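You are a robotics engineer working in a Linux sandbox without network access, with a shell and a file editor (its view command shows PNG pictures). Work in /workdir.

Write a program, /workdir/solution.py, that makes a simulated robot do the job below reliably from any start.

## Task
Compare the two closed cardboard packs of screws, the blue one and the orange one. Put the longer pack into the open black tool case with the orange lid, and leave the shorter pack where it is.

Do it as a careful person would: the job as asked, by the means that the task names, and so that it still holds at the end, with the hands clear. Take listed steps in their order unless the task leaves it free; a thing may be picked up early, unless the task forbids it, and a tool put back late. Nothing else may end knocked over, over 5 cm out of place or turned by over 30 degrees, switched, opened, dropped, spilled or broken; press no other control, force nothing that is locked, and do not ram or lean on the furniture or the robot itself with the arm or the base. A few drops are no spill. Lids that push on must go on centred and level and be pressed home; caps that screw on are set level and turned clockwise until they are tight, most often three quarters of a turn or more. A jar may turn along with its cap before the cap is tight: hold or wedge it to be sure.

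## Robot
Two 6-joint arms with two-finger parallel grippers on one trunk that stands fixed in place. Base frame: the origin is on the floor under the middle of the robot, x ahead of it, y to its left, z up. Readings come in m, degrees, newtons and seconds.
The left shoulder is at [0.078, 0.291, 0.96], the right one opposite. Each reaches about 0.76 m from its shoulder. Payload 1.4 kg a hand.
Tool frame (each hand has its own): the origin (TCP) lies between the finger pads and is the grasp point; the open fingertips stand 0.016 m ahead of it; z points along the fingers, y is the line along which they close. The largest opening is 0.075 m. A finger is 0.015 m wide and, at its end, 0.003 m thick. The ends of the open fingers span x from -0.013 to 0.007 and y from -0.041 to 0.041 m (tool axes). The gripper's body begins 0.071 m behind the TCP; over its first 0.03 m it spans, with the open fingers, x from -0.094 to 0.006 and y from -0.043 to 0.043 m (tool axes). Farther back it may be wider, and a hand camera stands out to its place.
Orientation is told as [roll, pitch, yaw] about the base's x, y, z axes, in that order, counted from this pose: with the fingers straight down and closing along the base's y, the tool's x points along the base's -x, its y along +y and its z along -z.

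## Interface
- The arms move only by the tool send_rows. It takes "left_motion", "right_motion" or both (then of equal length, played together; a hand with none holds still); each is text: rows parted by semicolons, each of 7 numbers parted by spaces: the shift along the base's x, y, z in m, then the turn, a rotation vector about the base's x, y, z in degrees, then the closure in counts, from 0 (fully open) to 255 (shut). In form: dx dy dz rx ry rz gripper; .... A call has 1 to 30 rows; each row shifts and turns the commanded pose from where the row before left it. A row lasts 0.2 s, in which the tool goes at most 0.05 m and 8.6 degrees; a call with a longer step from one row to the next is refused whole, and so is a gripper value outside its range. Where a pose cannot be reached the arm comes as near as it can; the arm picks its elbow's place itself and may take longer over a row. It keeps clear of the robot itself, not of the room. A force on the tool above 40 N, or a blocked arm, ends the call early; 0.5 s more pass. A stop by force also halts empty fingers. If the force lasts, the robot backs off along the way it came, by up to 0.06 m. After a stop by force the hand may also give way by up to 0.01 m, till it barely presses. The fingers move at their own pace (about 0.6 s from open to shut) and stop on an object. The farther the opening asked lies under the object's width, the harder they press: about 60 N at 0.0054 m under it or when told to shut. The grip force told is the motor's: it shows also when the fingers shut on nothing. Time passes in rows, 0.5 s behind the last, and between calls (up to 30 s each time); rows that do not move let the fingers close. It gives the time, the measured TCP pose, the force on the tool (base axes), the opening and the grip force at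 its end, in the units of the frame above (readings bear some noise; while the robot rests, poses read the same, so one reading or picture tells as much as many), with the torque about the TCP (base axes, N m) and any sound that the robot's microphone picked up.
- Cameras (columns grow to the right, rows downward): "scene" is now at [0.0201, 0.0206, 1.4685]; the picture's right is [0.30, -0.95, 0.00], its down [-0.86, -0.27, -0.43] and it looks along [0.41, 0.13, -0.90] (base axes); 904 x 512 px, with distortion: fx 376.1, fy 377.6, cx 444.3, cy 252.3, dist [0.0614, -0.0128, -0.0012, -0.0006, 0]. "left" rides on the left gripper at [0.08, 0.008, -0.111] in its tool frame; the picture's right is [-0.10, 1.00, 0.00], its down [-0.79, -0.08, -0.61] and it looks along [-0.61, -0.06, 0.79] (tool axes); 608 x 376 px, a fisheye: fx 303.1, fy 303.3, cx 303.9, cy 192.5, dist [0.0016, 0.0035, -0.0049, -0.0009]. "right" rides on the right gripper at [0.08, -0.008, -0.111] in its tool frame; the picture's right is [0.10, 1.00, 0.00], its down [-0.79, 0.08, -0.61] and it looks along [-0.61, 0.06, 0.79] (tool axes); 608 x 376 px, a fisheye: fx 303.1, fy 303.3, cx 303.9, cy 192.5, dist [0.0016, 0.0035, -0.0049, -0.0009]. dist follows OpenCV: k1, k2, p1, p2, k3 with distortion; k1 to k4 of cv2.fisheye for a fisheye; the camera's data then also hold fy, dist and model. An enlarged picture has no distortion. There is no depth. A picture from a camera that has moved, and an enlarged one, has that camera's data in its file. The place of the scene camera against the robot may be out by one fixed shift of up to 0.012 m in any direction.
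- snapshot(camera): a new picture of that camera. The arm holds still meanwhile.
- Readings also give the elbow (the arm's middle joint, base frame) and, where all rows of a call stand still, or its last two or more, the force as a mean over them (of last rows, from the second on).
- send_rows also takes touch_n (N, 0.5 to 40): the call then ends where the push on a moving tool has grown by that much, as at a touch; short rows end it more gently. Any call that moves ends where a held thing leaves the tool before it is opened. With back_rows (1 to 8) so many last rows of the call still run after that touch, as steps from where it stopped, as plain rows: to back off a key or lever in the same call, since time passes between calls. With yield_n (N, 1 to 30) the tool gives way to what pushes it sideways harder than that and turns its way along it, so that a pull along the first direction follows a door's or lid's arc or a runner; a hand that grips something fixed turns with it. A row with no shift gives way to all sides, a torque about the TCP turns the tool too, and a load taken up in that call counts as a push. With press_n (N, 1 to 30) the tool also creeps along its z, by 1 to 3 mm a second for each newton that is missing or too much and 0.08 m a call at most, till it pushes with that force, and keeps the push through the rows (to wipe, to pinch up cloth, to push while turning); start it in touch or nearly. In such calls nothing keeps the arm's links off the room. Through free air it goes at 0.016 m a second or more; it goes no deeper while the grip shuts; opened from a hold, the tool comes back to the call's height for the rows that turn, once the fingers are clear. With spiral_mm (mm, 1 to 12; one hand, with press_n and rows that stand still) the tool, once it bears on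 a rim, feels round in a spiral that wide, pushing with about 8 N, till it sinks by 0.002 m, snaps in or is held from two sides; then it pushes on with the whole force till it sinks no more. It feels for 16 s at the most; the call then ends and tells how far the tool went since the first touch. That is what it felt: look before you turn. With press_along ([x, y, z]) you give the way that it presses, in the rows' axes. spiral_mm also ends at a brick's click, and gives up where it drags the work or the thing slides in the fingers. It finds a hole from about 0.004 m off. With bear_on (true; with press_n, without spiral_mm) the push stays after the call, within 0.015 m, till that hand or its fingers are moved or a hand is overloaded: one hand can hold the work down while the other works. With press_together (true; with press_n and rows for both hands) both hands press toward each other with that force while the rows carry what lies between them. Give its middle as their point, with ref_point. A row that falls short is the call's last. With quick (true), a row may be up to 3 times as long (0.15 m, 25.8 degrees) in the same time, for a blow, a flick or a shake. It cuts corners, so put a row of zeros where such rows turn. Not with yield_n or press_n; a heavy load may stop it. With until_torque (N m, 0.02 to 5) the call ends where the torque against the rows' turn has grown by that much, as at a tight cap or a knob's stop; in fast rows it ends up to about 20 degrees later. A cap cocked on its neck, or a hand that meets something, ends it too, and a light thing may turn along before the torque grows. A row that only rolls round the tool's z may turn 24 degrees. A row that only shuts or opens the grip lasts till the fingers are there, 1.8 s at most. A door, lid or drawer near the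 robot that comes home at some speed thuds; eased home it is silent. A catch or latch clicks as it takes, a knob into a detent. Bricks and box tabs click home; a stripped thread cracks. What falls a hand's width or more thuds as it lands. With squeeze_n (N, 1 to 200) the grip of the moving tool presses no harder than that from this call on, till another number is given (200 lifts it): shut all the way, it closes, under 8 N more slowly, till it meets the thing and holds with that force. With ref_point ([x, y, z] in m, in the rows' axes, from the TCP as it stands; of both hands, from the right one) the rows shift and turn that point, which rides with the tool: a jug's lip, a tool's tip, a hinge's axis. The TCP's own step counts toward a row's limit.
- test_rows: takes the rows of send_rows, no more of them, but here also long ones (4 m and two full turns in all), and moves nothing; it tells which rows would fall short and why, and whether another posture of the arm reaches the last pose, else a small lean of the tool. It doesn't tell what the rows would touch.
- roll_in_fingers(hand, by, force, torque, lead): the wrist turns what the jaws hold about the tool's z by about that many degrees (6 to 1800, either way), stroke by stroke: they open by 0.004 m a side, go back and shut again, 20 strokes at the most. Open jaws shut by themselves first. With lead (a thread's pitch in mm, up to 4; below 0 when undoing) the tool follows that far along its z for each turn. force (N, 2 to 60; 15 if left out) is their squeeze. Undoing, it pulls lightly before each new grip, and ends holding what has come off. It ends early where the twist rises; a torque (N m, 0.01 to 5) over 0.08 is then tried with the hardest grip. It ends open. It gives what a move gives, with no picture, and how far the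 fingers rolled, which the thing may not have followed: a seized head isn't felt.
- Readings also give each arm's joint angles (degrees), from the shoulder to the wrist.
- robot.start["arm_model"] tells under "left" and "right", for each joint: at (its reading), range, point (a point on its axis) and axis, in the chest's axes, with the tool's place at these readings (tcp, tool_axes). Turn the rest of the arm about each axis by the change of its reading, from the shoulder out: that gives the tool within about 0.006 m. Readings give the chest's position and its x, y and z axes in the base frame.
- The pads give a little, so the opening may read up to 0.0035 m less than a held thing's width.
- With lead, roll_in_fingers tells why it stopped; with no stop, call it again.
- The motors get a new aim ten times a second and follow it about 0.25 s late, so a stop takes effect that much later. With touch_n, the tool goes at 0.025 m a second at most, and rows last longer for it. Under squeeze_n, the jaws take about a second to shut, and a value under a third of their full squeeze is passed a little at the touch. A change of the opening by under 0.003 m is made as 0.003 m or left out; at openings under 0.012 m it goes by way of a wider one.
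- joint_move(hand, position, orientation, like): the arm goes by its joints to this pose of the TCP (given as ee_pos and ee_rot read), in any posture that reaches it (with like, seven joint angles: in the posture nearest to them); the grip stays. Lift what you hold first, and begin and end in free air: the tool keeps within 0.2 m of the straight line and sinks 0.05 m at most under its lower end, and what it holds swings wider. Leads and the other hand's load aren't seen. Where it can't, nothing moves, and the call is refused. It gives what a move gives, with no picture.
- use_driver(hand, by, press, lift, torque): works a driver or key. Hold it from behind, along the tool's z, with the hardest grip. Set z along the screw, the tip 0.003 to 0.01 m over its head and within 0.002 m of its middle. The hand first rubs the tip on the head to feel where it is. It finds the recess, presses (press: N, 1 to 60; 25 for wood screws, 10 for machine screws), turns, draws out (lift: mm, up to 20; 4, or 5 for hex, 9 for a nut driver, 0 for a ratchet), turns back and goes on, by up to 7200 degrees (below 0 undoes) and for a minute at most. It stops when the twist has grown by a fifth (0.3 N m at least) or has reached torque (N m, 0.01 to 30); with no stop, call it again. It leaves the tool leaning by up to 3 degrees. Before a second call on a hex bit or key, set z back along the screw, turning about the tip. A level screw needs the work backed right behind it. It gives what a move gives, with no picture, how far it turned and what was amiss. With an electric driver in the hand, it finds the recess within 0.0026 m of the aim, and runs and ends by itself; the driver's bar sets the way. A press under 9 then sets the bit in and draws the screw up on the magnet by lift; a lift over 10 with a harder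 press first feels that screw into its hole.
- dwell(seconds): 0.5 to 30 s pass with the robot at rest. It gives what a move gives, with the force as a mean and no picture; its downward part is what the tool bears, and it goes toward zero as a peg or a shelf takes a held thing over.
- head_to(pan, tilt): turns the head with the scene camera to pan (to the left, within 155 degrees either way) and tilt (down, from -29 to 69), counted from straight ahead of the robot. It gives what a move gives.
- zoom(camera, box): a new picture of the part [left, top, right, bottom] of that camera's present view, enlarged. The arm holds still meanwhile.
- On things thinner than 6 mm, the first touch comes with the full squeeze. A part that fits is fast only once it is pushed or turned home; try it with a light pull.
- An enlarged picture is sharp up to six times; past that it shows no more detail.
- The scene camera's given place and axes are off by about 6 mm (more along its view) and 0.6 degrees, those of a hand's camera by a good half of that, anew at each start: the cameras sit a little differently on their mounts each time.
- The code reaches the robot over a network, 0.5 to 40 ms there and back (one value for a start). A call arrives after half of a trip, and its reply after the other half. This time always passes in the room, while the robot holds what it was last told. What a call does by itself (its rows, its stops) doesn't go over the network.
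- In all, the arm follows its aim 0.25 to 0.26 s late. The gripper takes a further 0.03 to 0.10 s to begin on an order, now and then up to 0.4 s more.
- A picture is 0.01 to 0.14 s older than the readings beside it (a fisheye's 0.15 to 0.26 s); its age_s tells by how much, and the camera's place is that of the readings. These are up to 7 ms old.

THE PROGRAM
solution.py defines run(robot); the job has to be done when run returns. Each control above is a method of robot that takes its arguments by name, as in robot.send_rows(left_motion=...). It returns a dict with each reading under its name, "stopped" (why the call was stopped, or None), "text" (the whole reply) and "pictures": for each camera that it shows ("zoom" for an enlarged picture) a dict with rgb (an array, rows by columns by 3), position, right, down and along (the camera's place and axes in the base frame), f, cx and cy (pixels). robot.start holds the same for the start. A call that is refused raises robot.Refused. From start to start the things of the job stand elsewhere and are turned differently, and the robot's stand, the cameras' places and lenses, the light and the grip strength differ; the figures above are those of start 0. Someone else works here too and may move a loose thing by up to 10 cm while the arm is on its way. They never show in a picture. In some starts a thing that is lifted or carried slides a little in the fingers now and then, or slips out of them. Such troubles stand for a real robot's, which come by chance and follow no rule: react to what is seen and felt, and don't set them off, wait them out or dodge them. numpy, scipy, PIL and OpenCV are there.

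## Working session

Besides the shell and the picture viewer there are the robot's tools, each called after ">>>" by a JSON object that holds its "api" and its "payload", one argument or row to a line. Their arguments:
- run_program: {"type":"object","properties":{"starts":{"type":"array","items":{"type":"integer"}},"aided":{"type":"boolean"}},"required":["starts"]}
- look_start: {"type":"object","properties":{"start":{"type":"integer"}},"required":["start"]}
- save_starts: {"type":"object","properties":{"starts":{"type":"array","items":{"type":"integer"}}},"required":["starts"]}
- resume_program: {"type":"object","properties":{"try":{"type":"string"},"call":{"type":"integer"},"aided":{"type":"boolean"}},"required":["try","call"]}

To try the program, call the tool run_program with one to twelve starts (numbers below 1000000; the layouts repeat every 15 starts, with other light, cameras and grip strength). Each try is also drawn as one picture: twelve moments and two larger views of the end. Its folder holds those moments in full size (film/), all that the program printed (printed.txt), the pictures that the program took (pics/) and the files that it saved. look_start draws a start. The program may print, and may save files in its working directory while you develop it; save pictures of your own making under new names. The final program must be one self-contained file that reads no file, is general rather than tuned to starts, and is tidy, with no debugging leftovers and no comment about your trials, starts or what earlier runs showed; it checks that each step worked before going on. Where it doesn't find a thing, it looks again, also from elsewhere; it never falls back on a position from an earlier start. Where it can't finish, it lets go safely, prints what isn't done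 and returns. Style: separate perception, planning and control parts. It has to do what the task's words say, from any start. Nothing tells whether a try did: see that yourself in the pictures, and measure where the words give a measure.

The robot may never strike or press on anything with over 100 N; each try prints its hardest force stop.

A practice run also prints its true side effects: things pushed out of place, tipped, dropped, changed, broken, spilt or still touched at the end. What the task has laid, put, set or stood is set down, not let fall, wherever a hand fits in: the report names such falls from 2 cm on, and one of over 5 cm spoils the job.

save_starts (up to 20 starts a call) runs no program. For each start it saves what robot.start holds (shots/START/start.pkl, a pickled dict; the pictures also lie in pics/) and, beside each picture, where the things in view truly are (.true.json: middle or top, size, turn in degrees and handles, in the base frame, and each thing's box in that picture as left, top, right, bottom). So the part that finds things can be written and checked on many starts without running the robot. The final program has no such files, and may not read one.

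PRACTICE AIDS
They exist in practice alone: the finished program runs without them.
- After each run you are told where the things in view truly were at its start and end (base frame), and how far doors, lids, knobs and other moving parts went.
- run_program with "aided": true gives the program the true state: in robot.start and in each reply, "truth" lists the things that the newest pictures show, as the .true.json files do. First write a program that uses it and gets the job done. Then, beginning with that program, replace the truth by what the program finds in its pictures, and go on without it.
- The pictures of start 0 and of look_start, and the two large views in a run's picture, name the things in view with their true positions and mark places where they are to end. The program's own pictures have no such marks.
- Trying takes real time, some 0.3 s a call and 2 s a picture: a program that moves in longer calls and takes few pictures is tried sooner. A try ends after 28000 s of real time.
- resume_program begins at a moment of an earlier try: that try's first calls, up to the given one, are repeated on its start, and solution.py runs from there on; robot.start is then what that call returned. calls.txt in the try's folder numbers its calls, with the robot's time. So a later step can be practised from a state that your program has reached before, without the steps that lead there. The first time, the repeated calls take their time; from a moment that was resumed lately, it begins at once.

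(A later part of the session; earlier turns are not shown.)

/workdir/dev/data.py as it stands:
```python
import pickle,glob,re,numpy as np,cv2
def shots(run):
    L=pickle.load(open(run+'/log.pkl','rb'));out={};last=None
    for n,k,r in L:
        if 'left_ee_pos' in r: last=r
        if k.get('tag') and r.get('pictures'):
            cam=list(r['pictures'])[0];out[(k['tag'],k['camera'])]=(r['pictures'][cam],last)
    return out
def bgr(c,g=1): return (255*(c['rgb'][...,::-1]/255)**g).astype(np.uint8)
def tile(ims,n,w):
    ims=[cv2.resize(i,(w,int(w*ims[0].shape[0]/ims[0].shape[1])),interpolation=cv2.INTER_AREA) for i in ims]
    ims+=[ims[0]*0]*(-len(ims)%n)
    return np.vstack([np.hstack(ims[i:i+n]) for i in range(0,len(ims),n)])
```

```bash
cd /workdir; cat parts/50_control.py parts/60_job.py
```

```text
# ======================================================================================
# Control
# ======================================================================================

SQUEEZE = 60.0
GUARD = 18.0
OPEN, SHUT = 0, 255
ROW_SHIFT, ROW_TURN, MOST_ROWS = 0.04, np.radians(7.5), 30


class Setback(Exception):
    """A step did not work, and things have to be looked at afresh."""


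def read_pose(reply, hand):
    axes = Rotation.from_euler("xyz", reply[hand + "_ee_rot"], degrees=True).as_matrix()
    return Pose(np.array(reply[hand + "_ee_pos"], float), axes @ FINGERS_DOWN)


class Head:
    """The scene camera."""

    def __init__(self, robot):
        self.robot, self.view = robot, None

    def look(self, pan, tilt):
        self.robot.head_to(pan=pan, tilt=tilt)
        self.view = View(self.robot.snapshot(camera="scene")["pictures"]["scene"])
        return self.view

    def zoom(self, point, radius):
        """An enlarged picture of what lies round a point."""
        size = np.array([self.view.width, self.view.height])
        half = size * min(radius / self.view.pixel_size(point) / size[1], 0.49)
        middle = np.clip(self.view.project(point), half, size - half)
        box = [int(value) for value in np.concatenate([middle - half, middle + half])]
        return View(self.robot.zoom(camera="scene", box=box)["pictures"]["zoom"])


class Hand:
    """An arm with its gripper and camera. Its joints are soft, so the command is led by what they read."""

    def __init__(self, robot, name):
        self.robot, self.name, self.arm = robot, name, Arm(name)
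        self.reply = robot.start
        self.command = self.joints
        self.closure = OPEN
        view, tool = View(robot.start["pictures"][name]), read_pose(robot.start, name)
        self.mount = tool.inverse() @ view.camera
        self.camera_shifts = [camera_offset(view, tool)]

    @property
    def joints(self):
        return np.delete(np.array(self.reply[self.name + "_joint angles"], float), 2)

    @property
    def tool(self):
        return read_pose(self.reply, self.name) @ self.arm.bias

    @property
    def opening(self):
        return self.reply[self.name + "_opening"]

    @property
    def sag(self):
        """How far the tool hangs below its command."""
        return self.arm.tool(self.command).p[2] - self.tool.p[2]

    def send(self, commands, **options):
        """Leads the command through these joint angles, a row each, and lets the arm come to rest."""
        commands = np.vstack([self.command, *commands, commands[-1], commands[-1]])
        for first in range(0, len(commands) - 1, MOST_ROWS):
            part = commands[first:first + MOST_ROWS + 1]
            tools = tool_pose(self.name, part)
            turns = Rotation.from_matrix(tools.R[1:] @ transposed(tools.R[:-1])).as_rotvec(degrees=True)
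            rows = [" ".join(f"{value:.6f}" for value in row) + f" {self.closure}"
                    for row in np.hstack([np.diff(tools.p, axis=0), turns])]
            self.reply = self.robot.send_rows(**{self.name + "_motion": ";".join(rows)}, **options)
            self.command = self.joints if self.reply["stopped"] else part[-1]
            if self.reply["stopped"]:
                raise Setback(f"the {self.name} arm {self.reply['stopped']}")

    def follow(self, path, pace=1.0, **options):
        """Moves by the changes along a path of joint angles, easing in and out."""
        path = path + (self.command - path[0])
        path[:, 2] = np.maximum(path[:, 2], JOINT_LOW[2])
        tools = tool_pose(self.name, path)
        steps = np.maximum.reduce([np.linalg.norm(np.diff(tools.p, axis=0), axis=1) / ROW_SHIFT,
                                   angle_between(tools.R[1:], tools.R[:-1]) / ROW_TURN,
                                   np.radians(np.abs(np.diff(path, axis=0)).max(1)) / (1.5 * ROW_TURN)])
        gone = np.concatenate([[0.0], np.cumsum(steps + 1e-9)])
        count = int(gone[-1] / pace) + 3
        speeds = np.minimum(np.minimum(np.arange(1, count + 1), np.arange(count, 0, -1)), 3.0)
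        marks = np.cumsum(speeds) / speeds.sum() * gone[-1]
        self.send(np.column_stack([np.interp(marks, gone, joint) for joint in path.T]), **options)

    def line(self, start, end):
        """The joint angles along a straight line between two tool poses."""
        share = np.linspace(0, 1, 12)[:, None]
        twist = Rotation.from_matrix(end.R @ start.R.T).as_rotvec()
        return self.arm.solve(start.nudged(share * (end.p - start.p), share * twist))[0]

    def glide(self, tool, pace=0.4, **options):
        self.follow(self.line(self.tool, tool), pace, **options)

    def settle(self, tool, tolerance=0.002, tries=4):
        """Takes out what the soft joints leave between the tool and this pose."""
        for _ in range(tries):
            if np.linalg.norm(self.tool.p - tool.p) < tolerance and angle_between(self.tool.R, tool.R) < 10 * tolerance:
                return
            self.glide(tool, 0.3)

    def feel_to(self, tool):
        """A short, slow move that gives up if the hand meets something."""
        self.glide(tool, 0.15, touch_n=GUARD)
        if np.linalg.norm(self.tool.p - tool.p) > 0.014:
            raise Setback(f"the {self.name} hand met something on its way")

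    def lower(self, tool, deepest):
        """Goes down along the plumb line through a pose till the hand is borne, or is that much below it."""
        aim = tool.shifted((self.tool.p[2] - tool.p[2]) * UP)
        free_sag = self.sag
        while self.tool.p[2] > tool.p[2] - deepest:
            lower = aim.shifted(-0.005 * UP)
            self.follow(self.line(aim, lower), 0.2)
            if free_sag - self.sag > 0.009:
                return True
            aim = lower
        return False

    def ease_off(self):
        """Lets the command come to where the arm stands, so that it stays there when the load is let go."""
        self.follow(np.linspace(self.command, self.joints, 6), 0.2)

    def shut(self):
        self.closure = SHUT
        self.send([self.command] * 5, squeeze_n=SQUEEZE)

    def open(self):
        self.closure = OPEN
        self.send([self.command] * 2)

    def look(self):
        """A picture from the hand's camera and the tool's pose, both placed by all that is known of the hand."""
        view = View(self.robot.snapshot(camera=self.name)["pictures"][self.name])
        tool = view.camera @ self.mount.inverse() @ self.arm.bias
        view.camera = tool @ self.mount
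        if self.opening > FULL_OPENING - 0.001 and len(self.camera_shifts) < 3:
            self.camera_shifts.append(camera_offset(view, tool))
        view.camera = view.camera.shifted(tool.R @ np.median(self.camera_shifts, axis=0))
        view.ignore_hand(tool, self.opening)
        return view, tool


# ======================================================================================
# The job
# ======================================================================================

COLOURS = ("blue", "orange")
HEAD_AIMS = ((10, 58), (35, 66), (-20, 55), (10, 42))
COARSE, FINE = (0.012, 0.05), (0.004, 0.015)    # how far things and hand may be from where they are thought to be
MOST_TRIES = 10


class Job:
    """Keeps what is known of the things, and works through the steps."""

    def __init__(self, robot):
        self.head = Head(robot)
        self.hands = {name: Hand(robot, name) for name in SIDE}
        self.hand = None            # the hand that is out of its parking place
        self.load = None            # the held pack, in that hand's tool frame
        self.case, self.packs, self.colour = None, {}, None
        self.home = None            # where the longer pack first lay, as the head saw it
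        self.aligned = None         # the hand whose readings the things' places agree with
        self.shift = np.zeros(3)    # from the head's places to those

    @property
    def pack(self):
        return self.packs[self.colour]

    @property
    def site(self):
        return Site(self.pack, self.case, tuple(p for c, p in self.packs.items() if c != self.colour))

    def obstacles(self):
        resting = [p for c, p in self.packs.items() if self.load is None or c != self.colour]
        return self.case.solids() + [self.case.table()] + resting

    def in_case(self):
        floor = self.case.table_z + Case.WALL
        return self.case.hollow().distance(self.pack.centre) < 0 and lowest(self.pack.pose, self.pack.half) < floor + 0.03

    # ---- moving about

    def clear_the_view(self):
        for hand in self.hands.values():
            hand.glide(hand.tool.shifted(0.09 * UP), 0.8)
            hand.follow(np.linspace(hand.joints, PARKED, 12))

    def travel(self, hand, joints):
        if self.hand not in (None, hand):
            self.park()
        path = plan_route(hand.arm, self.obstacles(), hand.joints, joints, self.load)
        if path is None:
            raise Setback(f"the {hand.name} arm has no clear way")
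        self.hand = hand
        hand.follow(path, 1.0 if self.load is None else 0.6)

    def travel_to(self, hand, tool):
        self.travel(hand, hand.arm.solve(tool)[0])

    def rise(self):
        """Takes the hand straight up till it, and what it holds, is clear of its surroundings."""
        hand, tool = self.hand, self.hand.tool
        low = 0.02 if self.load is None else tool.p[2] - lowest(tool @ self.load.pose, self.load.half)
        clear = Case.HEIGHT + OVER_RIM if self.case.body().distance(tool.p) < 0.01 else 0.1
        height = self.case.table_z + clear + low - tool.p[2]
        for step in (0.02, 0.05, height):
            if height > 0.01 and step <= height:
                hand.glide(tool.shifted(step * UP))

    def park(self):
        if self.hand is not None:
            self.travel(self.hand, PARKED)
            self.hand = None

    # ---- looking

    def sight_case(self, view):
        case = find_case(view)
        if case is not None:
            self.case, _ = refit_case(self.head.zoom(case.pose.p + 0.15 * UP, 0.36), case, 0.01, 0.02)
        return case is not None

    def survey(self):
        """Finds the case, measures both packs and chooses the longer one."""
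        for aim in HEAD_AIMS:
            view = self.head.look(*aim)
            if self.case is None and not self.sight_case(view):
                continue
            for colour in set(COLOURS) - set(self.packs):
                for top, *_ in painted_tops(view, colour, self.case.table_z + PACK_TOP_GUESS, self.case.lid()):
                    pack = measure_pack(self.head.zoom(top, 0.12), colour, self.case)
                    if pack is not None:
                        self.packs[colour] = pack
                        break
            if len(self.packs) == 2:
                break
        if self.case is None:
            raise Setback("the case is nowhere to be seen")
        if len(self.packs) < 2:
            raise Setback("the two packs were not both found")
        print("Lengths:", ", ".join(f"{c} {2000 * self.packs[c].half[0]:.0f} mm" for c in COLOURS))
        self.colour = max(COLOURS, key=lambda colour: self.packs[colour].half[0])
        self.home = self.pack.centre - self.pack.half[2] * UP

    def align(self, hand, view, tool, occluders=()):
        """Corrects the hand's bias, the picture's camera and the things' places by that picture."""
        resting = {c: p for c, p in self.packs.items() if self.load is None or c != self.colour}
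        fit = register(view, tool, self.case, resting, FINE if self.aligned is hand else COARSE, occluders)
        if fit is None:
            return False
        shift, twist, self.case, packs = fit
        self.packs.update(packs)
        self.aligned, self.shift = hand, self.shift + shift
        true_tool = tool.nudged(np.zeros(3), twist)
        hand.arm = replace(hand.arm, bias=hand.arm.bias @ tool.inverse() @ true_tool)
        view.camera = true_tool @ tool.inverse() @ view.camera
        return True

    def relocate(self, view, radius):
        pack = locate_pack(view, self.colour, self.pack, self.case, self.site.others, radius)
        if pack is not None:
            self.packs[self.colour] = pack
        return pack is not None

    def watch_pack(self, hand, radius=0.12):
        """Looks at the resting pack with a hand. Gives how far its corners are from where they were expected."""
        view, tool = hand.look()
        self.align(hand, view, tool)
        expected = self.pack
        if not self.relocate(view, radius):
            raise Setback("the pack is not where it was")
        return np.abs(expected.distance(self.pack.corners())).max()

    def watch_load(self, hand):
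        """Looks at the held pack and, past it, at the case. Tells whether the case is where it was."""
        view, tool = hand.look()
        held = Box(tool @ self.load.pose, self.load.half)
        held = held_pack(view, self.colour, tool, held) or held
        self.load = Box(tool.inverse() @ held.pose, held.half)
        view.ignore_box(held)
        return self.align(hand, view, tool)

    def review(self):
        """Withdraws the hand and finds the case and the pack again."""
        if self.hand is not None:
            self.hand.open()
            self.rise()
            self.park()
        view = self.head.look(*HEAD_AIMS[0])
        self.packs = {c: Box(p.pose.shifted(-self.shift), p.half) for c, p in self.packs.items()}
        self.aligned, self.shift = None, np.zeros(3)
        self.sight_case(view)
        if self.relocate(self.head.zoom(self.pack.centre, 0.22), 0.3):
            return
        points = self.pack.corners()[1::2]
        for hand in sorted(self.hands.values(), key=lambda h: np.linalg.norm(arm_base(h.name) - self.pack.centre)):
            tool = plan_view(hand.arm, hand.mount, self.site.obstacles(), points)
            if tool is not None:
                self.travel_to(hand, tool)
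                view, tool = hand.look()
                self.align(hand, view, tool)
                if self.relocate(view, 0.3):
                    return
        raise Setback("the pack is nowhere to be seen")

    # ---- handling

    def choose(self):
        rests = [self.home + self.shift]
        here = self.pack.centre - self.pack.half[2] * UP
        if np.linalg.norm((here - rests[0])[:2]) < 0.02:
            rests = [here]
        elif self.pack.pose.R[2, 2] > 0.995:
            rests.append(here)
        plan = choose_plan({name: hand.arm for name, hand in self.hands.items()}, self.site, rests)
        if plan is None:
            raise Setback("no hand can take the pack where it lies")
        return plan

    def pick(self):
        """Takes the pack and lifts it. Gives the plan that the grip was chosen for."""
        plan = self.choose()
        hand = self.hands[plan.hand]
        self.travel_to(hand, plan_look(hand.arm, self.site, self.pack.pose @ plan.grip))
        self.watch_pack(hand)
        plan = self.choose()
        if plan.hand != hand.name:
            raise Setback("the other hand is better placed")
        near = offset(0, 0, -NEAR_BACK)
        self.travel_to(hand, self.pack.pose @ plan.grip @ near)
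        for back in (NEAR_BACK, NEAR_BACK / 2):
            if self.watch_pack(hand) > 0.012:
                raise Setback("the pack has moved")
            hand.settle(self.pack.pose @ plan.grip @ offset(0, 0, -back))
            hand.feel_to(self.pack.pose @ plan.grip @ offset(0, 0, NEAR_BACK / 2 - back))
        hand.settle(self.pack.pose @ plan.grip, tries=2)
        hand.shut()
        self.load = Box(hand.tool.inverse() @ self.pack.pose, self.pack.half)
        self.expect_held()
        hand.glide(hand.tool.shifted((LIFT + 0.01) * UP), 0.25)
        self.expect_held()
        self.watch_load(hand)
        return plan

    def is_held(self):
        width = 2 * np.abs(self.load.pose.R[1]) @ self.load.half
        return self.hand.opening > min(width, 2 * self.load.half.min()) - 0.012

    def expect_held(self):
        if not self.is_held():
            raise Setback("the pack is not in the fingers")

    def hover_over(self, goal):
        tool = self.site.hover(goal) @ self.load.pose.inverse()
        if np.linalg.norm(tool.p - self.hand.tool.p) > 0.015:
            self.travel_to(self.hand, tool)
        self.hand.settle(tool, 0.003, 2)
        self.expect_held()

    def put_into_case(self):
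        hand = self.hand
        for _ in range(4):
            before = hand.tool
            plan = plan_spot(hand.arm, self.site, self.load.pose.inverse())
            self.hover_over(plan.goal)
            if np.linalg.norm(hand.tool.p - before.p) < 0.02:
                return self.set_down(plan.goal)
            if not self.watch_load(hand):
                raise Setback("the case is not where it was")
        raise Setback("the case does not stay where it is")

    def set_down(self, goal):
        """Lowers the pack from over the goal till it is borne, and lets go."""
        hand, tool = self.hand, goal @ self.load.pose.inverse()
        for height in (0.075, 0.04, 0.02):
            if hand.tool.p[2] > tool.p[2] + height + 0.01:
                hand.glide(tool.shifted(height * UP), 0.3)
                hand.settle(tool.shifted(height * UP), 0.003, 2)
        self.expect_held()
        hand.lower(tool, 0.02)
        if hand.tool.p[2] > tool.p[2] + 0.014:
            raise Setback("something is in the way below")
        hand.ease_off()
        self.let_go()

    def let_go(self):
        self.drop_load()
        self.hand.open()

    def drop_load(self):
        """Notes that the pack is out of the fingers and rests somewhere below them."""
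        pack = upright(Box(self.hand.tool @ self.load.pose, self.load.half))
        place = np.array([*pack.centre[:2], self.case.table_z + Case.WALL + pack.half[2]])
        self.packs[self.colour] = Box(level_pose(place, np.arctan2(pack.pose.R[1, 0], pack.pose.R[0, 0])), pack.half)
        self.load = None

    def advance(self):
        """One carry, begun or taken up again."""
        if self.load is None:
            plan = self.pick()
            if not plan.into_case:
                self.hover_over(plan.goal)
                return self.set_down(plan.goal)
        else:
            self.rise()
        self.put_into_case()

    def work(self):
        self.clear_the_view()
        self.survey()
        for _ in range(MOST_TRIES):
            try:
                self.advance()
            except Setback as setback:
                print("Setback:", setback)
            if self.load is not None and not self.is_held():
                self.drop_load()
            if self.load is None:
                self.review()
                if self.in_case():
                    self.park()
                    return
        raise Setback("it did not work in several tries")


def run(robot):
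    job = Job(robot)
    try:
        job.work()
        print(f"Done: the {job.colour} pack is the longer one and lies in the case.")
    except Setback as setback:
        print("Not done: the longer pack is not in the case, for", setback)
```

```bash
cd /workdir; cat dev/rec.py dev/dbg.py dev/t_plan.py dev/handpics.py dev/p0.py; ls runs shots
```

```text
import pickle, time, traceback, builtins, functools
LOG=[];NOTES=[];DBG=open('debug.txt','w')
class Rec:
    def __init__(s,robot): s.r=robot;s.start=robot.start;s.Refused=robot.Refused;s.n=0
    def __getattr__(s,n):
        def f(**k):
            r=getattr(s.r,n)(**k);s.n+=1
            LOG.append((n,k,r));return r
        return f
def note(*a): builtins.print('[%d]'%len(LOG),*a,file=DBG,flush=True)
def print(*a): builtins.print('[%d]'%len(LOG),*[str(x)[:110] for x in a]);note('PRINT',*a)
np.set_printoptions(precision=1,suppress=True,linewidth=200)
_send=Hand.send
def send(self,commands,**k):
    q0=self.joints;c0=self.command
    try: _send(self,commands,**k)
    finally:
        f=np.array(self.reply[self.name+'_wrist_force'])
        NOTES.append(('send',len(LOG),self.name,c0,np.array(commands[-1]),q0,self.joints,f,self.reply['stopped'],self.closure))
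        note('   send',self.name[0],len(commands),'lead',commands[-1]-self.joints,'tcp',self.tool.p*1e3,'sag %.1f'%(self.sag*1e3),'F',f,'op %.1f %.0fN'%(self.opening*1e3,self.reply[self.name+'_grasp_force']),self.reply['stopped'] or '',[l for l in self.reply['text'].split('\n') if 'sound' in l or 'heard' in l] or '')
Hand.send=send
def _yaw(P): return (np.degrees(np.arctan2(P.R[1,0],P.R[0,0]))+180)%360-180
def _box(b): return 'None' if b is None else '%s yaw %.1f lean %.1f size %s'%(b.centre*1e3,_yaw(b.pose),np.degrees(np.arccos(np.clip(b.pose.R[2,2],-1,1))),b.half*2e3)
def _plan(p): return 'None' if p is None else '%s case=%s margin %.1f grip %s tilt %.0f goal %s yaw %.0f lean %.0f'%(p.hand,p.into_case,p.margin*1e3,p.grip.p*1e3,np.degrees(np.arccos(-p.grip.R[2,2])),p.goal.p*1e3,_yaw(p.goal),np.degrees(np.arccos(p.goal.R[2,2])))
def _wrap(name,show):
    f=globals().get(name)
    if f is None: return
    def g(*a,**k):
        t=time.process_time();r=f(*a,**k);note(name,'%.1fs'%(time.process_time()-t),show(r,a));NOTES.append((name,len(LOG),keep(r),keep([x for x in a if not isinstance(x,View)]),[keep(x.camera) for x in a if isinstance(x,View)]));return r
    globals()[name]=g
def keep(x):
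    if isinstance(x,Pose): return ('Pose',x.p,x.R)
    if isinstance(x,Box): return ('Box',keep(x.pose),x.half)
    if isinstance(x,Case): return ('Case',keep(x.pose))
    if isinstance(x,dict): return {k:keep(v) for k,v in x.items()}
    if isinstance(x,(list,tuple)): return [keep(v) for v in x]
    return x if isinstance(x,(str,float,int,np.ndarray,type(None))) else None
def _reg(r,a):
    if r is None: return 'None'
    v,tool=a[0],a[1];seen=tool@tool.nudged(np.zeros(3),r[1]).inverse()
    sup=[edge_support(v,case_parts(Case(seen@r[2].pose)),r[2].fittings())]+[edge_support(v,[(Box(seen@p.pose,p.half),None)]) for c,p in sorted(r[3].items())]
    return 'shift %s twist %s case %s %.1f support %s'%(r[0]*1e3,np.degrees(r[1]),r[2].pose.p*1e3,_yaw(r[2].pose),['%d %.2f'%s for s in sup])
def _held(r,a):
    if r is None: return 'None'
    t=a[2];g0=a[3].pose.inverse()@t;g1=r.pose.inverse()@t
    return 'grip %s -> %s turned %.1f'%(g0.p*1e3,g1.p*1e3,np.degrees(angle_between(g0.R,g1.R)))
_wrap('register',_reg);_wrap('held_pack',_held)
_wrap('locate_pack',lambda r,a:_box(r)+('' if r is None else ' moved %s'%((r.centre-a[2].centre)*1e3)));_wrap('measure_pack',lambda r,a:a[1]+' '+_box(r))
_wrap('choose_plan',lambda r,a:_plan(r));_wrap('plan_spot',lambda r,a:_plan(r));_wrap('plan_route',lambda r,a:'None' if r is None else 'ok')
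_wrap('plan_view',lambda r,a:'None' if r is None else r.p*1e3)
_wrap('find_case',lambda r,a:'None' if r is None else '%s %.1f'%(r.pose.p*1e3,_yaw(r.pose)))
_run=run
def run(robot):
    rec=Rec(robot)
    try: _run(rec)
    except Exception: traceback.print_exc()
    finally: pickle.dump((robot.start,LOG,NOTES),open('log.pkl','wb'));DBG.close()
import sys;sys.path.insert(0,'/workdir/dev')
exec(open('/workdir/dev/p0.py').read())
from data import *
from truth import layout
np.set_printoptions(precision=3,suppress=True,linewidth=170)
def mkview(c,last,cam):
    v=View(c)
    if cam=='scene': return v
    v.tool=Pose(np.array(last[cam+'_ee_pos']),Rotation.from_euler('xyz',last[cam+'_ee_rot'],degrees=True).as_matrix()@FINGERS_DOWN)
    v.camera=v.camera.shifted(v.tool.R@camera_offset(v,v.tool));v.ignore_hand(v.tool,last[cam+'_opening'])
    return v
def yawof(P,per=360): return (np.degrees(np.arctan2(P.R[1,0],P.R[0,0]))+per/2)%per-per/2
def canvas(v,g=0.7):
    im=(255*(v.rgb[...,::-1]/255)**g).astype(np.uint8).copy()
    cs,_=cv2.findContours(v.usable,cv2.RETR_LIST,cv2.CHAIN_APPROX_NONE);cv2.drawContours(im,cs,-1,(255,0,255),1);return im
def draw(im,v,b,col):
    V=b.corners();e=b.local(v.eye)
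    for i in range(8):
        for k,bit in enumerate((4,2,1)):
            if not i&bit and any(SIGNS[i,j]*e[j]>b.half[j] for j in range(3) if j!=k):
                cv2.polylines(im,[np.round(np.clip(v.project(np.linspace(V[i],V[i|bit],12)),-3e3,3e3)*16).astype(np.int32)],False,col,1,cv2.LINE_AA,4)
def truth(s):
    l=layout(s)
    return Case(level_pose(l['case'],l['yaw'])),Box(level_pose(l['orange'],-np.pi/4),np.array([.0505,.03,.029])),Box(level_pose(l['blue'],-np.pi/4),np.array([.0425,.03,.025]))
def run_of(s): return glob.glob('/workdir/runs/00[78]_start%d'%s)[0]
import pickle
def load(run): return pickle.load(open(glob.glob('/workdir/runs/'+run)[0]+'/log.pkl','rb'))
def pic(L,n): return list(L[n-1][2]['pictures'].values())[0]
def last_reading(L,n):
    return [r for _,_,r in L[:n] if 'left_ee_pos' in r][-1]
exec(open('/workdir/dev/dbg.py').read())
import time
def desc(p,site):
    t=np.degrees(np.arccos(-p.grip.R[2,2]));lean=np.degrees(np.arccos(p.goal.R[2,2]))
    q,sl=Arm(p.hand).solve(p.goal@p.grip)
    return '%s m%5.1f merit%5.1f t%3.0f d%3.0f gx%3.0f lean%3.0f rise%3.0f uv%s q%s'%(p.hand[0],p.margin*1e3,p.merit*1e3,t,(site.pack.half[2]-p.grip.p[2])*1e3,p.grip.p[0]*1e3,lean,(p.goal.p[2]-site.case.table_z-.008-site.pack.half[2])*1e3,site.case.body().local(p.goal.p)[:2],q.round(0))
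if __name__=='__main__':
  for s in map(int,sys.argv[1:]):
    C,O,B=truth(s);site=Site(O,C,(B,))
    for h in SIDE:
        a=Arm(h)
        for hd in grip_headings(a,O):
            t0=time.time();p=plan_direct(a,site,hd);print(s,desc(p,site),'%.1fs'%(time.time()-t0),flush=True)
        if s in (0,8,2,3) and h=='right': print(s,'free',desc(plan_direct(a,site,0,True),site))
import sys,glob,cv2
sys.path.insert(0,'dev')
from data import *
ims=[]
for r in sys.argv[1:]:
    for f in sorted(glob.glob(r+'/pics/*left.png')+glob.glob(r+'/pics/*right.png')):
        im=(255*(cv2.imread(f)/255)**0.7).astype(np.uint8);cv2.putText(im,f.split('/')[-1],(5,20),0,0.7,(0,255,255),2);ims.append(im)
cv2.imwrite('/tmp/v.png',tile(ims,4,400))
import glob as _g
for _f in sorted(_g.glob('/workdir/parts/[1-6]*.py')): exec(compile(open(_f).read(),_f,'exec'))
runs:
002_start8
003_start0
004_start0
005_start0
006_start0
007_start0
007_start1
007_start2
007_start3
007_start4
007_start5
007_start6
007_start7
008_start10
008_start11
008_start12
008_start13
008_start14
008_start8
008_start9
009_start14
009_start3
010_start14
010_start3

shots:
0
1
10
11
12
13
14
15
16
17
18
19
2
3
4
5
6
7
8
9
```

```bash
cd /workdir; cat runs/010_start3/debug.txt; ls runs/010_start3 runs/010_start3/pics; cat dev/truth.py dev/data.py
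```

```text
[1]    send l 5 lead [ 0.  -0.7 -0.6  0.6  0.   0. ] tcp [342.5 193.3 929.9] sag 6.8 F [-0.2  0.5 -1.6] op 74.9 0N  
[2]    send l 9 lead [ 0.  -0.5 -0.1  0.2 -0.1  0.3] tcp [347.9 434.6 969.2] sag 3.8 F [-0.7 -1.4 -1.7] op 74.9 0N  
[3]    send r 5 lead [ 0.  -0.9 -0.3  0.2  0.   0.1] tcp [385.5 -81.2 914.8] sag 7.0 F [ 0.  -0.6 -1.6] op 74.9 0N  
[4]    send r 12 lead [-0.4 -0.6 -0.   0.2 -0.3 -0.6] tcp [ 349.9 -433.2  969.2] sag 3.4 F [ 3.2 -0.8  0.8] op 74.9 0N  
[6] find_case 0.2s [694.9 -32.7 450.8] -54.1
[8] measure_pack 0.4s blue None
[9] measure_pack 0.1s blue [465.4 263.1 495.1] yaw 135.0 lean 0.0 size [85.  58.8 52.3]
[10] measure_pack 0.1s orange [375.2 171.5 493.2] yaw 134.9 lean 0.0 size [102.2  61.   56.1]
[10] PRINT Lengths: blue 85 mm, orange 102 mm
[10] choose_plan 2.5s left case=True margin 10.7 grip [-0.2  0.  13.1] tilt 21 goal [611.7  52.3 506.2] yaw 124 lean 21
[10] plan_route 0.0s ok
[11]    send l 14 lead [ 0.1  0.3  0.2 -0.2 -0.5 -0.5] tcp [347.8 203.9 631.6] sag -1.5 F [1.1 1.2 2.5] op 74.9 0N  
[12] register 0.7s shift [-2.5 -5.8 -4.6] twist [ 0.5 -2.9  2.3] case [691.9 -39.2 446.5] -54.2 support ['69 0.81', '96 0.98', '91 1.00']
[12] locate_pack 0.0s [373.2 164.9 490.8] yaw 134.7 lean 0.1 size [102.2  61.   56.1] moved [-0.1  0.2  0.5]
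[12] choose_plan 2.4s left case=True margin 8.6 grip [-0.7  0.  13.1] tilt 27 goal [610.6  42.6 501.4] yaw 127 lean 21
[12] plan_route 0.0s ok
[13]    send l 4 lead [ 0.2  0.5 -0.  -0.3 -0.2 -0.1] tcp [354.3 184.  558.8] sag -2.5 F [0.  0.6 1.4] op 74.9 0N  
[14] register 0.7s shift [ 0.5 -0.5 -1.2] twist [ 0.2  0.2 -0.3] case [692.2 -39.4 444.9] -54.2 support ['67 0.67', '123 0.86', '121 0.75']
[14] locate_pack 0.0s [373.5 164.  490.6] yaw 135.2 lean 0.9 size [102.2  61.   56.1] moved [-0.5  0.7  0. ]
[15]    send l 3 lead [-0.   0.5  0.2 -0.5 -0.2  0.2] tcp [354.9 181.4 556.8] sag -2.4 F [0.8 0.  2.2] op 74.9 0N  
[16]    send l 7 lead [ 0.2  0.5 -0.   0.2  0.3  0.3] tcp [364.8 173.5 530.1] sag -2.4 F [-0.4  0.9  1.9] op 74.9 0N  
[17] register 0.7s shift [-0.1  0.5 -0.2] twist [-0.1  0.1 -0.1] case [691.9 -38.8 444.2] -54.3 support ['72 0.53', '138 0.78', '138 0.87']
[17] locate_pack 0.0s [373.9 164.8 490.9] yaw 135.3 lean 1.2 size [102.2  61.   56.1] moved [ 0.1 -0.1  0.2]
[18]    send l 7 lead [ 0.4  0.6 -0.3  0.3  0.4  0.3] tcp [373.4 165.2 504.8] sag -3.3 F [-0.2  0.9  2.8] op 74.9 0N  
[19]    send l 5 lead [ 0.3  0.6 -0.2  0.2  0.3  0.4] tcp [373.5 165.4 504.7] sag -3.2 F [-1.   1.2  2.8] op 56.3 54N  
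[20]    send l 9 lead [ 0.  -1.9  0.  -1.  -0.1  0.2] tcp [354.5 171.4 550.4] sag 11.2 F [ 0.5 -0.1 -7.9] op 56.3 54N  
[21] held_pack 0.1s grip [ 0.4 -0.1 13.8] -> [ 5.7 -0.2 16.1] turned 0.3
[21] register 0.2s shift [ 0.5 -0.3  0.5] twist [-0.1  0.1  0.1] case [692.3 -38.9 445. ] -54.3 support ['49 1.00', '123 0.88']
[21] plan_spot 0.7s left case=True margin 8.7 grip [ 5.7 -0.2 16.1] tilt 27 goal [615.4  37.1 499.9] yaw 127 lean 21
[21] plan_route 2.5s ok
[22]    send l 17 lead [ 0.1 -0.9 -2.  -2.8 -1.3 -0.4] tcp [595.7  52.9 653.5] sag 27.9 F [-5.6  2.6 -1.4] op 56.3 54N  
[23]    send l 4 lead [ 0.1 -1.  -2.  -3.9 -1.  -0.1] tcp [603.9  46.1 657.5] sag 31.5 F [-5.7  2.2 -1.1] op 56.3 54N  
[24]    send l 3 lead [ 0.  -1.1 -1.5 -4.1 -0.7 -0. ] tcp [608.5  43.6 660.5] sag 31.5 F [-4.7  1.4 -1. ] op 56.3 54N  
[25] held_pack 0.1s grip [ 5.7 -0.2 16.1] -> [ 4.5 -0.3 15.8] turned 0.1
[25] register 0.1s shift [ 2.2  1.6 -1.8] twist [ 0.3  0.3 -0.3] case [695.8 -36.4 442.2] -54.3 support ['78 0.76', '0 0.00']
[25] plan_spot 0.9s left case=True margin 7.6 grip [ 4.5 -0.3 15.8] tilt 27 goal [619.2  40.9 497.2] yaw 131 lean 21
[26]    send l 5 lead [ 0.2 -1.1 -0.8 -4.4 -0.2  0.4] tcp [615.1  46.9 661.2] sag 28.0 F [ 0.1  1.5 -2.6] op 56.3 54N  
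[27]    send l 3 lead [ 0.3 -1.1 -0.9 -4.4 -0.1  0.3] tcp [611.6  47.7 656.7] sag 28.5 F [ 0.8  0.6 -2.8] op 56.3 54N  
[28]    send l 8 lead [ 0.2 -1.5 -0.9 -4.7  0.   0.2] tcp [607.5  48.7 580.5] sag 33.3 F [-5.6  2.8  0.5] op 56.3 54N  
[29]    send l 3 lead [ 0.1 -1.7 -1.3 -4.  -0.6 -0. ] tcp [611.3  48.  582.8] sag 36.3 F [-0.9  0.2 -4.5] op 56.3 54N  
[30]    send l 6 lead [ 0.1 -1.  -1.8 -3.7 -0.9 -0.1] tcp [614.1  46.7 555.1] sag 31.7 F [-6.9  2.7  0.9] op 56.3 54N  
[31]    send l 3 lead [ 0.1 -1.2 -1.3 -3.8 -0.8 -0.1] tcp [613.4  46.2 551.7] sag 30.2 F [-6.8  2.7  0.6] op 56.3 54N  
[32]    send l 5 lead [ 0.1 -1.3 -0.9 -4.2 -0.6  0. ] tcp [611.3  47.  530. ] sag 30.5 F [-6.8  1.8  1.7] op 56.3 54N  
[33]    send l 4 lead [ 0.1 -1.7 -0.4 -4.3 -0.6  0. ] tcp [611.6  47.2 524.3] sag 31.3 F [-4.5  2.  -0.9] op 56.3 54N  
[34]    send l 4 lead [ 0.1 -1.8 -0.4 -4.2 -0.6  0. ] tcp [611.6  47.3 518.7] sag 31.9 F [-1.7  1.3 -2.5] op 56.3 53N  
[35]    send l 4 lead [ 0.1 -1.3 -1.  -4.2 -0.6  0. ] tcp [611.5  46.7 515.3] sag 30.4 F [-3.5  1.3 -0.3] op 56.3 54N  
[36]    send l 5 lead [ 0.1 -2.2  0.5 -4.2 -0.6  0. ] tcp [611.9  46.8 508.9] sag 31.9 F [ 2.2 -0.4 -5.4] op 56.3 54N  
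[37]    send l 7 lead [ 0.1  1.4 -2.9 -1.2 -0.2 -0.1] tcp [621.5  41.  520.8] sag 7.1 F [-1.8  1.4  1.8] op 56.3 54N  
[38]    send l 4 lead [ 0.  -2.2  0.4 -3.3 -0.3 -0.1] tcp [597.8  52.1 493.1] sag 27.3 F [ 2.4 -0.7 -5. ] op 56.3 54N  
[39]    send l 2 lead [ 0.1 -1.3  0.4 -0.2 -0.2  0.1] tcp [614.5  45.8 509.2] sag 11.2 F [ 0.7 -1.  -3.1] op 74.9 0N  
[40]    send l 2 lead [ 0.1 -1.3  0.4 -0.2 -0.2  0.1] tcp [614.5  45.8 509.2] sag 11.2 F [ 1.2 -0.6 -3.2] op 74.9 0N  
[41]    send l 7 lead [ 0.1 -1.1 -1.   0.9 -0.1  0.1] tcp [609.3  47.3 525.7] sag 15.5 F [-4.3  1.8 -0.1] op 74.9 0N  
[42]    send l 5 lead [ 0.1 -1.6  1.4 -0.4  0.   0.2] tcp [621.8  43.3 565.6] sag 9.1 F [ 3.8 -2.  -3.7] op 74.9 0N  
[43]    send l 6 lead [ 0.2 -1.5  1.   0.   0.2  0.2] tcp [613.7  45.9 616.4] sag 9.9 F [ 4.6 -2.  -4.4] op 74.9 0N  
[43] plan_route 2.4s ok
[44]    send l 18 lead [-0.  -0.5 -0.   0.5  0.4  0.5] tcp [346.4 431.8 967.5] sag 2.8 F [5.1 2.3 0.9] op 74.9 0N  
[46] find_case 0.2s [693.3 -32.1 451.4] -54.3
[48] locate_pack 2.9s [630.6  43.5 459.2] yaw -51.7 lean 7.9 size [102.2  61.   56.1] moved [ 26.6  -6.7 -26.4]
[48] choose_plan 0.0s None
[48] PRINT Setback: no hand can take the pack where it lies
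[50] find_case 0.3s [693.2 -32.1 451.5] -54.3
[52] locate_pack 3.1s [630.8  43.3 459.2] yaw -51.6 lean 7.8 size [102.2  61.   56.1] moved [ 0.1 -0.2  0. ]
[52] choose_plan 0.0s None
[52] PRINT Setback: no hand can take the pack where it lies
[54] find_case 0.3s [693.3 -32.1 451.4] -54.3
[56] locate_pack 3.0s [631.1  43.2 459. ] yaw -51.9 lean 8.3 size [102.2  61.   56.1] moved [ 0.3 -0.1 -0.3]
[56] choose_plan 0.0s None
[56] PRINT Setback: no hand can take the pack where it lies
[58] find_case 0.2s [693.  -32.3 451.5] -54.3
[60] locate_pack 3.2s [631.1  43.1 459. ] yaw -51.8 lean 8.2 size [102.2  61.   56.1] moved [ 0.  -0.1  0. ]
[60] choose_plan 0.0s None
[60] PRINT Setback: no hand can take the pack where it lies
[62] find_case 0.2s [693.  -32.1 451.5] -54.4
[64] locate_pack 3.1s [630.2  42.9 460.7] yaw -52.0 lean 8.5 size [102.2  61.   56.1] moved [-1.  -0.1  1.7]
[64] PRINT Done: the orange pack is the longer one and lies in the case.
runs/010_start3:
calls.txt
debug.txt
film
film.png
log.pkl
pics
printed.txt
solution.py

runs/010_start3/pics:
000_left.json
000_left.png
000_right.json
000_right.png
000_scene.json
000_scene.png
007_scene.json
007_scene.png
008_zoom.json
008_zoom.png
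009_zoom.json
009_zoom.png
010_zoom.json
010_zoom.png
011_zoom.json
011_zoom.png
014_left.json
014_left.png
017_left.json
017_left.png
020_left.json
020_left.png
025_left.json
025_left.png
030_left.json
030_left.png
058_scene.json
058_scene.png
059_zoom.json
059_zoom.png
060_zoom.json
060_zoom.png
062_scene.json
062_scene.png
063_zoom.json
063_zoom.png
064_zoom.json
064_zoom.png
066_scene.json
066_scene.png
067_zoom.json
067_zoom.png
068_zoom.json
068_zoom.png
070_scene.json
070_scene.png
071_zoom.json
071_zoom.png
072_zoom.json
072_zoom.png
074_scene.json
074_scene.png
075_zoom.json
075_zoom.png
076_zoom.json
076_zoom.png
import json,numpy as np
def things(s):
    seen={}
    for c in ('scene','left','right'):
        for t in json.load(open(f'/workdir/shots/{s%15}/pics/000_{c}.true.json'))['things']:
            seen[(t['name'],tuple(t['centre']))]=t
    return list(seen.values())
def layout(s):
    T=things(s);c=[t for t in T if t['name']=='open tool case'][0]
    y=np.radians(c['yaw']);back=np.array([-np.sin(y),np.cos(y),0])
    o=np.array(c['centre'])+0.024*back;o[2]=0.45
    p=np.array([t for t in T if t['name']=='screw box' and t['size'][0]>0.09][0]['centre'])
    return dict(case=o,yaw=y,orange=p,blue=p+[0.092,0.092,-0.004],board=p+[0.0424,0.0424,-0.038])
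import pickle,glob,re,numpy as np,cv2
def shots(run):
    L=pickle.load(open(run+'/log.pkl','rb'));out={};last=None
    for n,k,r in L:
        if 'left_ee_pos' in r: last=r
        if k.get('tag') and r.get('pictures'):
            cam=list(r['pictures'])[0];out[(k['tag'],k['camera'])]=(r['pictures'][cam],last)
    return out
def bgr(c,g=1): return (255*(c['rgb'][...,::-1]/255)**g).astype(np.uint8)
def tile(ims,n,w):
    ims=[cv2.resize(i,(w,int(w*ims[0].shape[0]/ims[0].shape[1])),interpolation=cv2.INTER_AREA) for i in ims]
    ims+=[ims[0]*0]*(-len(ims)%n)
    return np.vstack([np.hstack(ims[i:i+n]) for i in range(0,len(ims),n)])
```

```bash
cd /workdir; cat runs/010_start14/debug.txt | cut -c1-200
```

```text
[1]    send l 5 lead [ 0.  -0.6 -0.3  0.3  0.  -0.1] tcp [301.6 328.4 916.3] sag 3.7 F [-1.4 -0.5 -2.2] op 75.0 0N  
[2]    send l 6 lead [ 0.1  0.4 -0.5  0.4 -0.1  0.5] tcp [346.6 435.1 970.8] sag 0.2 F [-2.3 -1.  -0.8] op 75.0 0N  
[3]    send r 5 lead [ 0.1 -0.7 -0.6  0.3  0.   0.2] tcp [272.   -8.1 976.6] sag 6.4 F [ 0.2 -0.7 -1.8] op 75.0 0N  
[4]    send r 14 lead [-0.2 -0.6  0.1 -0.  -0.2 -0.4] tcp [ 349.7 -433.8  969.8] sag 2.6 F [ 3.8 -1.7  1.3] op 75.0 0N  
[6] find_case 0.3s [565.5 117.3 450.1] -45.6
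[8] measure_pack 0.1s blue [421.6 383.4 497.4] yaw 135.3 lean 0.0 size [85.  61.1 54. ]
[9] measure_pack 0.2s orange [332.2 293.1 496.6] yaw 135.2 lean 0.0 size [101.7  61.   55.5]
[9] PRINT Lengths: blue 85 mm, orange 102 mm
[9] choose_plan 1.2s left case=True margin 30.0 grip [-0.   0.   8.6] tilt 29 goal [556.7 121.5 491. ] yaw 138 lean 1
[9] plan_route 0.0s ok
[10]    send l 14 lead [ 0.2  0.8 -0.1 -0.3 -0.3 -0.2] tcp [290.5 339.1 620.1] sag -2.4 F [0.9 1.  1.8] op 75.0 0N  
[11] register 0.7s shift [ -7.3 -14.8  -2.5] twist [ 3.6 -2.5 -3.6] case [558.5  99.8 452.4] -45.0 support ['67 0.72', '102 0.78', '120 0.88']
[11] locate_pack 0.0s [323.7 277.  496.5] yaw 135.3 lean 0.2 size [101.7  61.   55.5] moved [-0.4  0.4  0.7]
[11] choose_plan 1.4s left case=True margin 30.0 grip [ 0.  -0.   7.3] tilt 28 goal [554.8 104.8 490.2] yaw 135 lean 2
[11] plan_route 0.0s ok
[12]    send l 4 lead [ 0.2  0.5 -0.3 -0.   0.3  0.2] tcp [302.8 295.2 556.4] sag -2.3 F [0.4 0.4 1.7] op 75.0 0N  
[13] register 0.7s shift [-2.5  1.5  0.9] twist [0.4 0.2 0.2] case [555.8 101.3 452.8] -45.0 support ['56 0.68', '126 0.67', '130 0.89']
[13] locate_pack 0.0s [319.1 279.7 500.1] yaw 135.4 lean 0.1 size [101.7  61.   55.5] moved [-0.1  0.3  0.3]
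[14]    send l 3 lead [ 0.1 -0.   0.1 -0.   0.1 -0.2] tcp [297.3 298.6 557.8] sag 0.2 F [ 2.2 -1.  -0.3] op 75.0 0N  
[15]    send l 3 lead [-0.  -0.7  0.2  0.3 -0.1 -0.4] tcp [296.3 299.3 558. ] sag 2.5 F [ 0.5 -1.1 -2.2] op 75.0 0N  
[16]    send l 3 lead [-0.1 -0.6  0.2  0.1 -0.1 -0.5] tcp [298.2 299.5 560.8] sag 2.0 F [-1.1 -0.4 -3.1] op 75.0 0N  
[17]    send l 8 lead [ 0.2  0.6 -0.2 -0.3  0.3  0.1] tcp [313.2 290.1 538.2] sag -2.3 F [0.7 1.  3.2] op 75.0 0N  
[18] register 0.7s shift [ 0.4  0.1 -0.3] twist [-0.1  0.1  0. ] case [556.4 101.7 452.9] -45.1 support ['49 0.59', '138 0.70', '136 0.89']
[18] locate_pack 0.0s [319.1 279.7 499.8] yaw 135.7 lean 0.1 size [101.7  61.   55.5] moved [-0.1  0.1  0.1]
[19]    send l 3 lead [ 0.2  0.5  0.  -0.7  0.5  0.5] tcp [309.1 289.7 532.8] sag -1.6 F [0.3 0.3 2.5] op 75.0 0N  
[20]    send l 7 lead [ 0.2  0.5 -0.3 -0.   0.4  0.2] tcp [319.6 279.9 507.9] sag -2.4 F [0.4 0.7 3.2] op 75.0 0N  
[21]    send l 5 lead [ 0.2  0.5 -0.2 -0.   0.3  0.2] tcp [319.7 280.2 507.7] sag -2.2 F [0.3 0.6 2.7] op 58.6 52N  
[22]    send l 9 lead [ 0.1 -1.4  0.4 -0.9 -0.1  0.1] tcp [307.4 279.9 559.1] sag 6.4 F [-1.2 -0.4 -9.7] op 58.6 52N  
[23] held_pack 0.1s grip [-0.1 -0.8  7.9] -> [ 5.7 -0.3 10.3] turned 1.1
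[23] register 0.4s shift [ 0.5  0.5 -0.1] twist [0.1 0.1 0.2] case [556.4 102.7 452.2] -45.1 support ['44 0.82', '126 0.71']
[23] plan_spot 0.4s left case=True margin 30.0 grip [ 5.7 -0.3 10.3] tilt 27 goal [559.7 103.1 488. ] yaw 135 lean 0
[23] plan_route 2.8s ok
[24]    send l 21 lead [ 0.1 -0.8 -1.3 -1.3 -0.1  0.1] tcp [546.5 111.  642.2] sag 14.8 F [-6.2  1.5 -1.6] op 58.6 52N  
[25]    send l 3 lead [ 0.2 -1.  -1.  -1.8 -0.1  0.1] tcp [555.1 107.7 644.4] sag 16.1 F [-6.   3.2 -2. ] op 58.6 52N  
[26] held_pack 0.1s grip [ 5.7 -0.3 10.3] -> [ 2.5 -1.1 12.5] turned 3.9
[26] register 0.1s shift [ 1.1  1.1 -0.2] twist [-0.2  0.   0. ] case [558.1 104.4 451.9] -45.1 support ['47 0.96', '0 0.00']
[26] plan_spot 0.3s left case=True margin 30.0 grip [ 2.5 -1.1 12.5] tilt 31 goal [559.5 103.3 487.7] yaw 135 lean 0
[27]    send l 5 lead [-0.  -2.8 -0.2 -2.8 -0.9 -0. ] tcp [550.4 108.4 633.5] sag 30.5 F [ 4.5 -1.9 -8.3] op 58.6 52N  
[28]    send l 4 lead [-0.  -3.2 -0.3 -2.5 -0.8 -0. ] tcp [556.6 105.3 644.1] sag 34.3 F [ 3.8 -1.6 -7.5] op 58.6 52N  
[29]    send l 8 lead [-0.1 -0.9 -1.  -3.4 -0.7 -0.1] tcp [564.9 103.  591.4] sag 18.3 F [-5.9  1.1 -0.1] op 58.6 52N  
[30]    send l 4 lead [-0.2 -0.7 -1.2 -2.8 -0.6 -0.2] tcp [560.  105.3 576.4] sag 16.6 F [-4.9  1.2 -1.5] op 58.6 52N  
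[31]    send l 6 lead [-0.1 -0.7 -1.8 -2.1 -0.4 -0.2] tcp [557.1 105.9 539. ] sag 17.6 F [-5.8  0.7  0.7] op 58.6 52N  
[32]    send l 4 lead [-0.1 -0.7 -1.8 -1.5 -0.3 -0.3] tcp [560.7 105.  520.9] sag 17.0 F [-7.   2.1  1.1] op 58.6 52N  
[33]    send l 3 lead [-0.  -0.6 -1.9 -1.5 -0.3 -0.3] tcp [560.7 105.  516.6] sag 16.3 F [-5.8  1.2  0.8] op 58.6 52N  
[34]    send l 3 lead [-0.1 -0.8 -1.6 -1.7 -0.3 -0.3] tcp [560.1 105.2 510.3] sag 17.6 F [-7.2  1.4 -0.1] op 58.6 52N  
[35]    send l 3 lead [-0.  -0.7 -1.7 -1.6 -0.3 -0.3] tcp [560.7 105.3 505.6] sag 17.4 F [-5.7  0.9  0.5] op 58.6 52N  
[36]    send l 3 lead [-0.  -0.1 -1.7 -2.4 -0.3 -0.3] tcp [561.6 105.  504.6] sag 13.4 F [-8.   2.8  3.8] op 58.6 52N  
[37]    send l 3 lead [-0.   0.6 -2.  -3.4 -0.3 -0.4] tcp [561.8 104.7 503.9] sag 9.2 F [-6.9  2.2  4.8] op 58.6 51N  
[38]    send l 3 lead [-0.   1.  -1.5 -4.7 -0.4 -0.6] tcp [563.1 104.8 502.9] sag 5.2 F [-9.4  2.2  9.5] op 58.6 52N  
[39]    send l 6 lead [-0.1  0.  -0.2  0.  -0.1 -0.1] tcp [562.7 104.9 502.8] sag 0.5 F [ 2.  -1.4 -1.3] op 58.6 52N  
[40]    send l 2 lead [-0.1  0.   0.  -0.3 -0.2 -0.1] tcp [562.3 104.2 502.8] sag 0.5 F [-4.   1.7  2.5] op 75.0 0N  
[41]    send l 2 lead [-0.1  0.   0.  -0.3 -0.2 -0.1] tcp [562.4 104.2 502.9] sag 0.4 F [-3.4  1.   1.8] op 75.0 0N  
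[42]    send l 4 lead [-0.1 -0.9  0.4 -0.7 -0.2 -0.1] tcp [557.4 106.2 516.7] sag 6.6 F [ 5.  -2.5 -5. ] op 75.0 0N  
[43]    send l 5 lead [-0.1 -0.9  0.1 -0.2 -0.  -0.1] tcp [561.8 104.3 551.3] sag 8.3 F [ 6.  -2.1 -5.7] op 75.0 0N  
[44]    send l 7 lead [-0.  -0.9  0.2  0.5  0.1  0. ] tcp [565.  103.6 627.8] sag 7.4 F [ 4.8 -2.  -3.7] op 75.0 0N  
[44] plan_route 2.5s ok
[45]    send l 16 lead [-0.2 -0.7  0.2  0.1  0.2  0.2] tcp [346.9 432.4 968. ] sag 2.6 F [ 2.5  0.2 -0.6] op 75.0 0N  
[47] find_case 0.3s [564.2 114.2 456. ] -44.9
[49] locate_pack 0.1s [569.2 113.2 490.1] yaw 135.7 lean 0.3 size [101.7  61.   55.5] moved [-2.2 -0.8  0.2]
[49] PRINT Done: the orange pack is the longer one and lies in the case.
```

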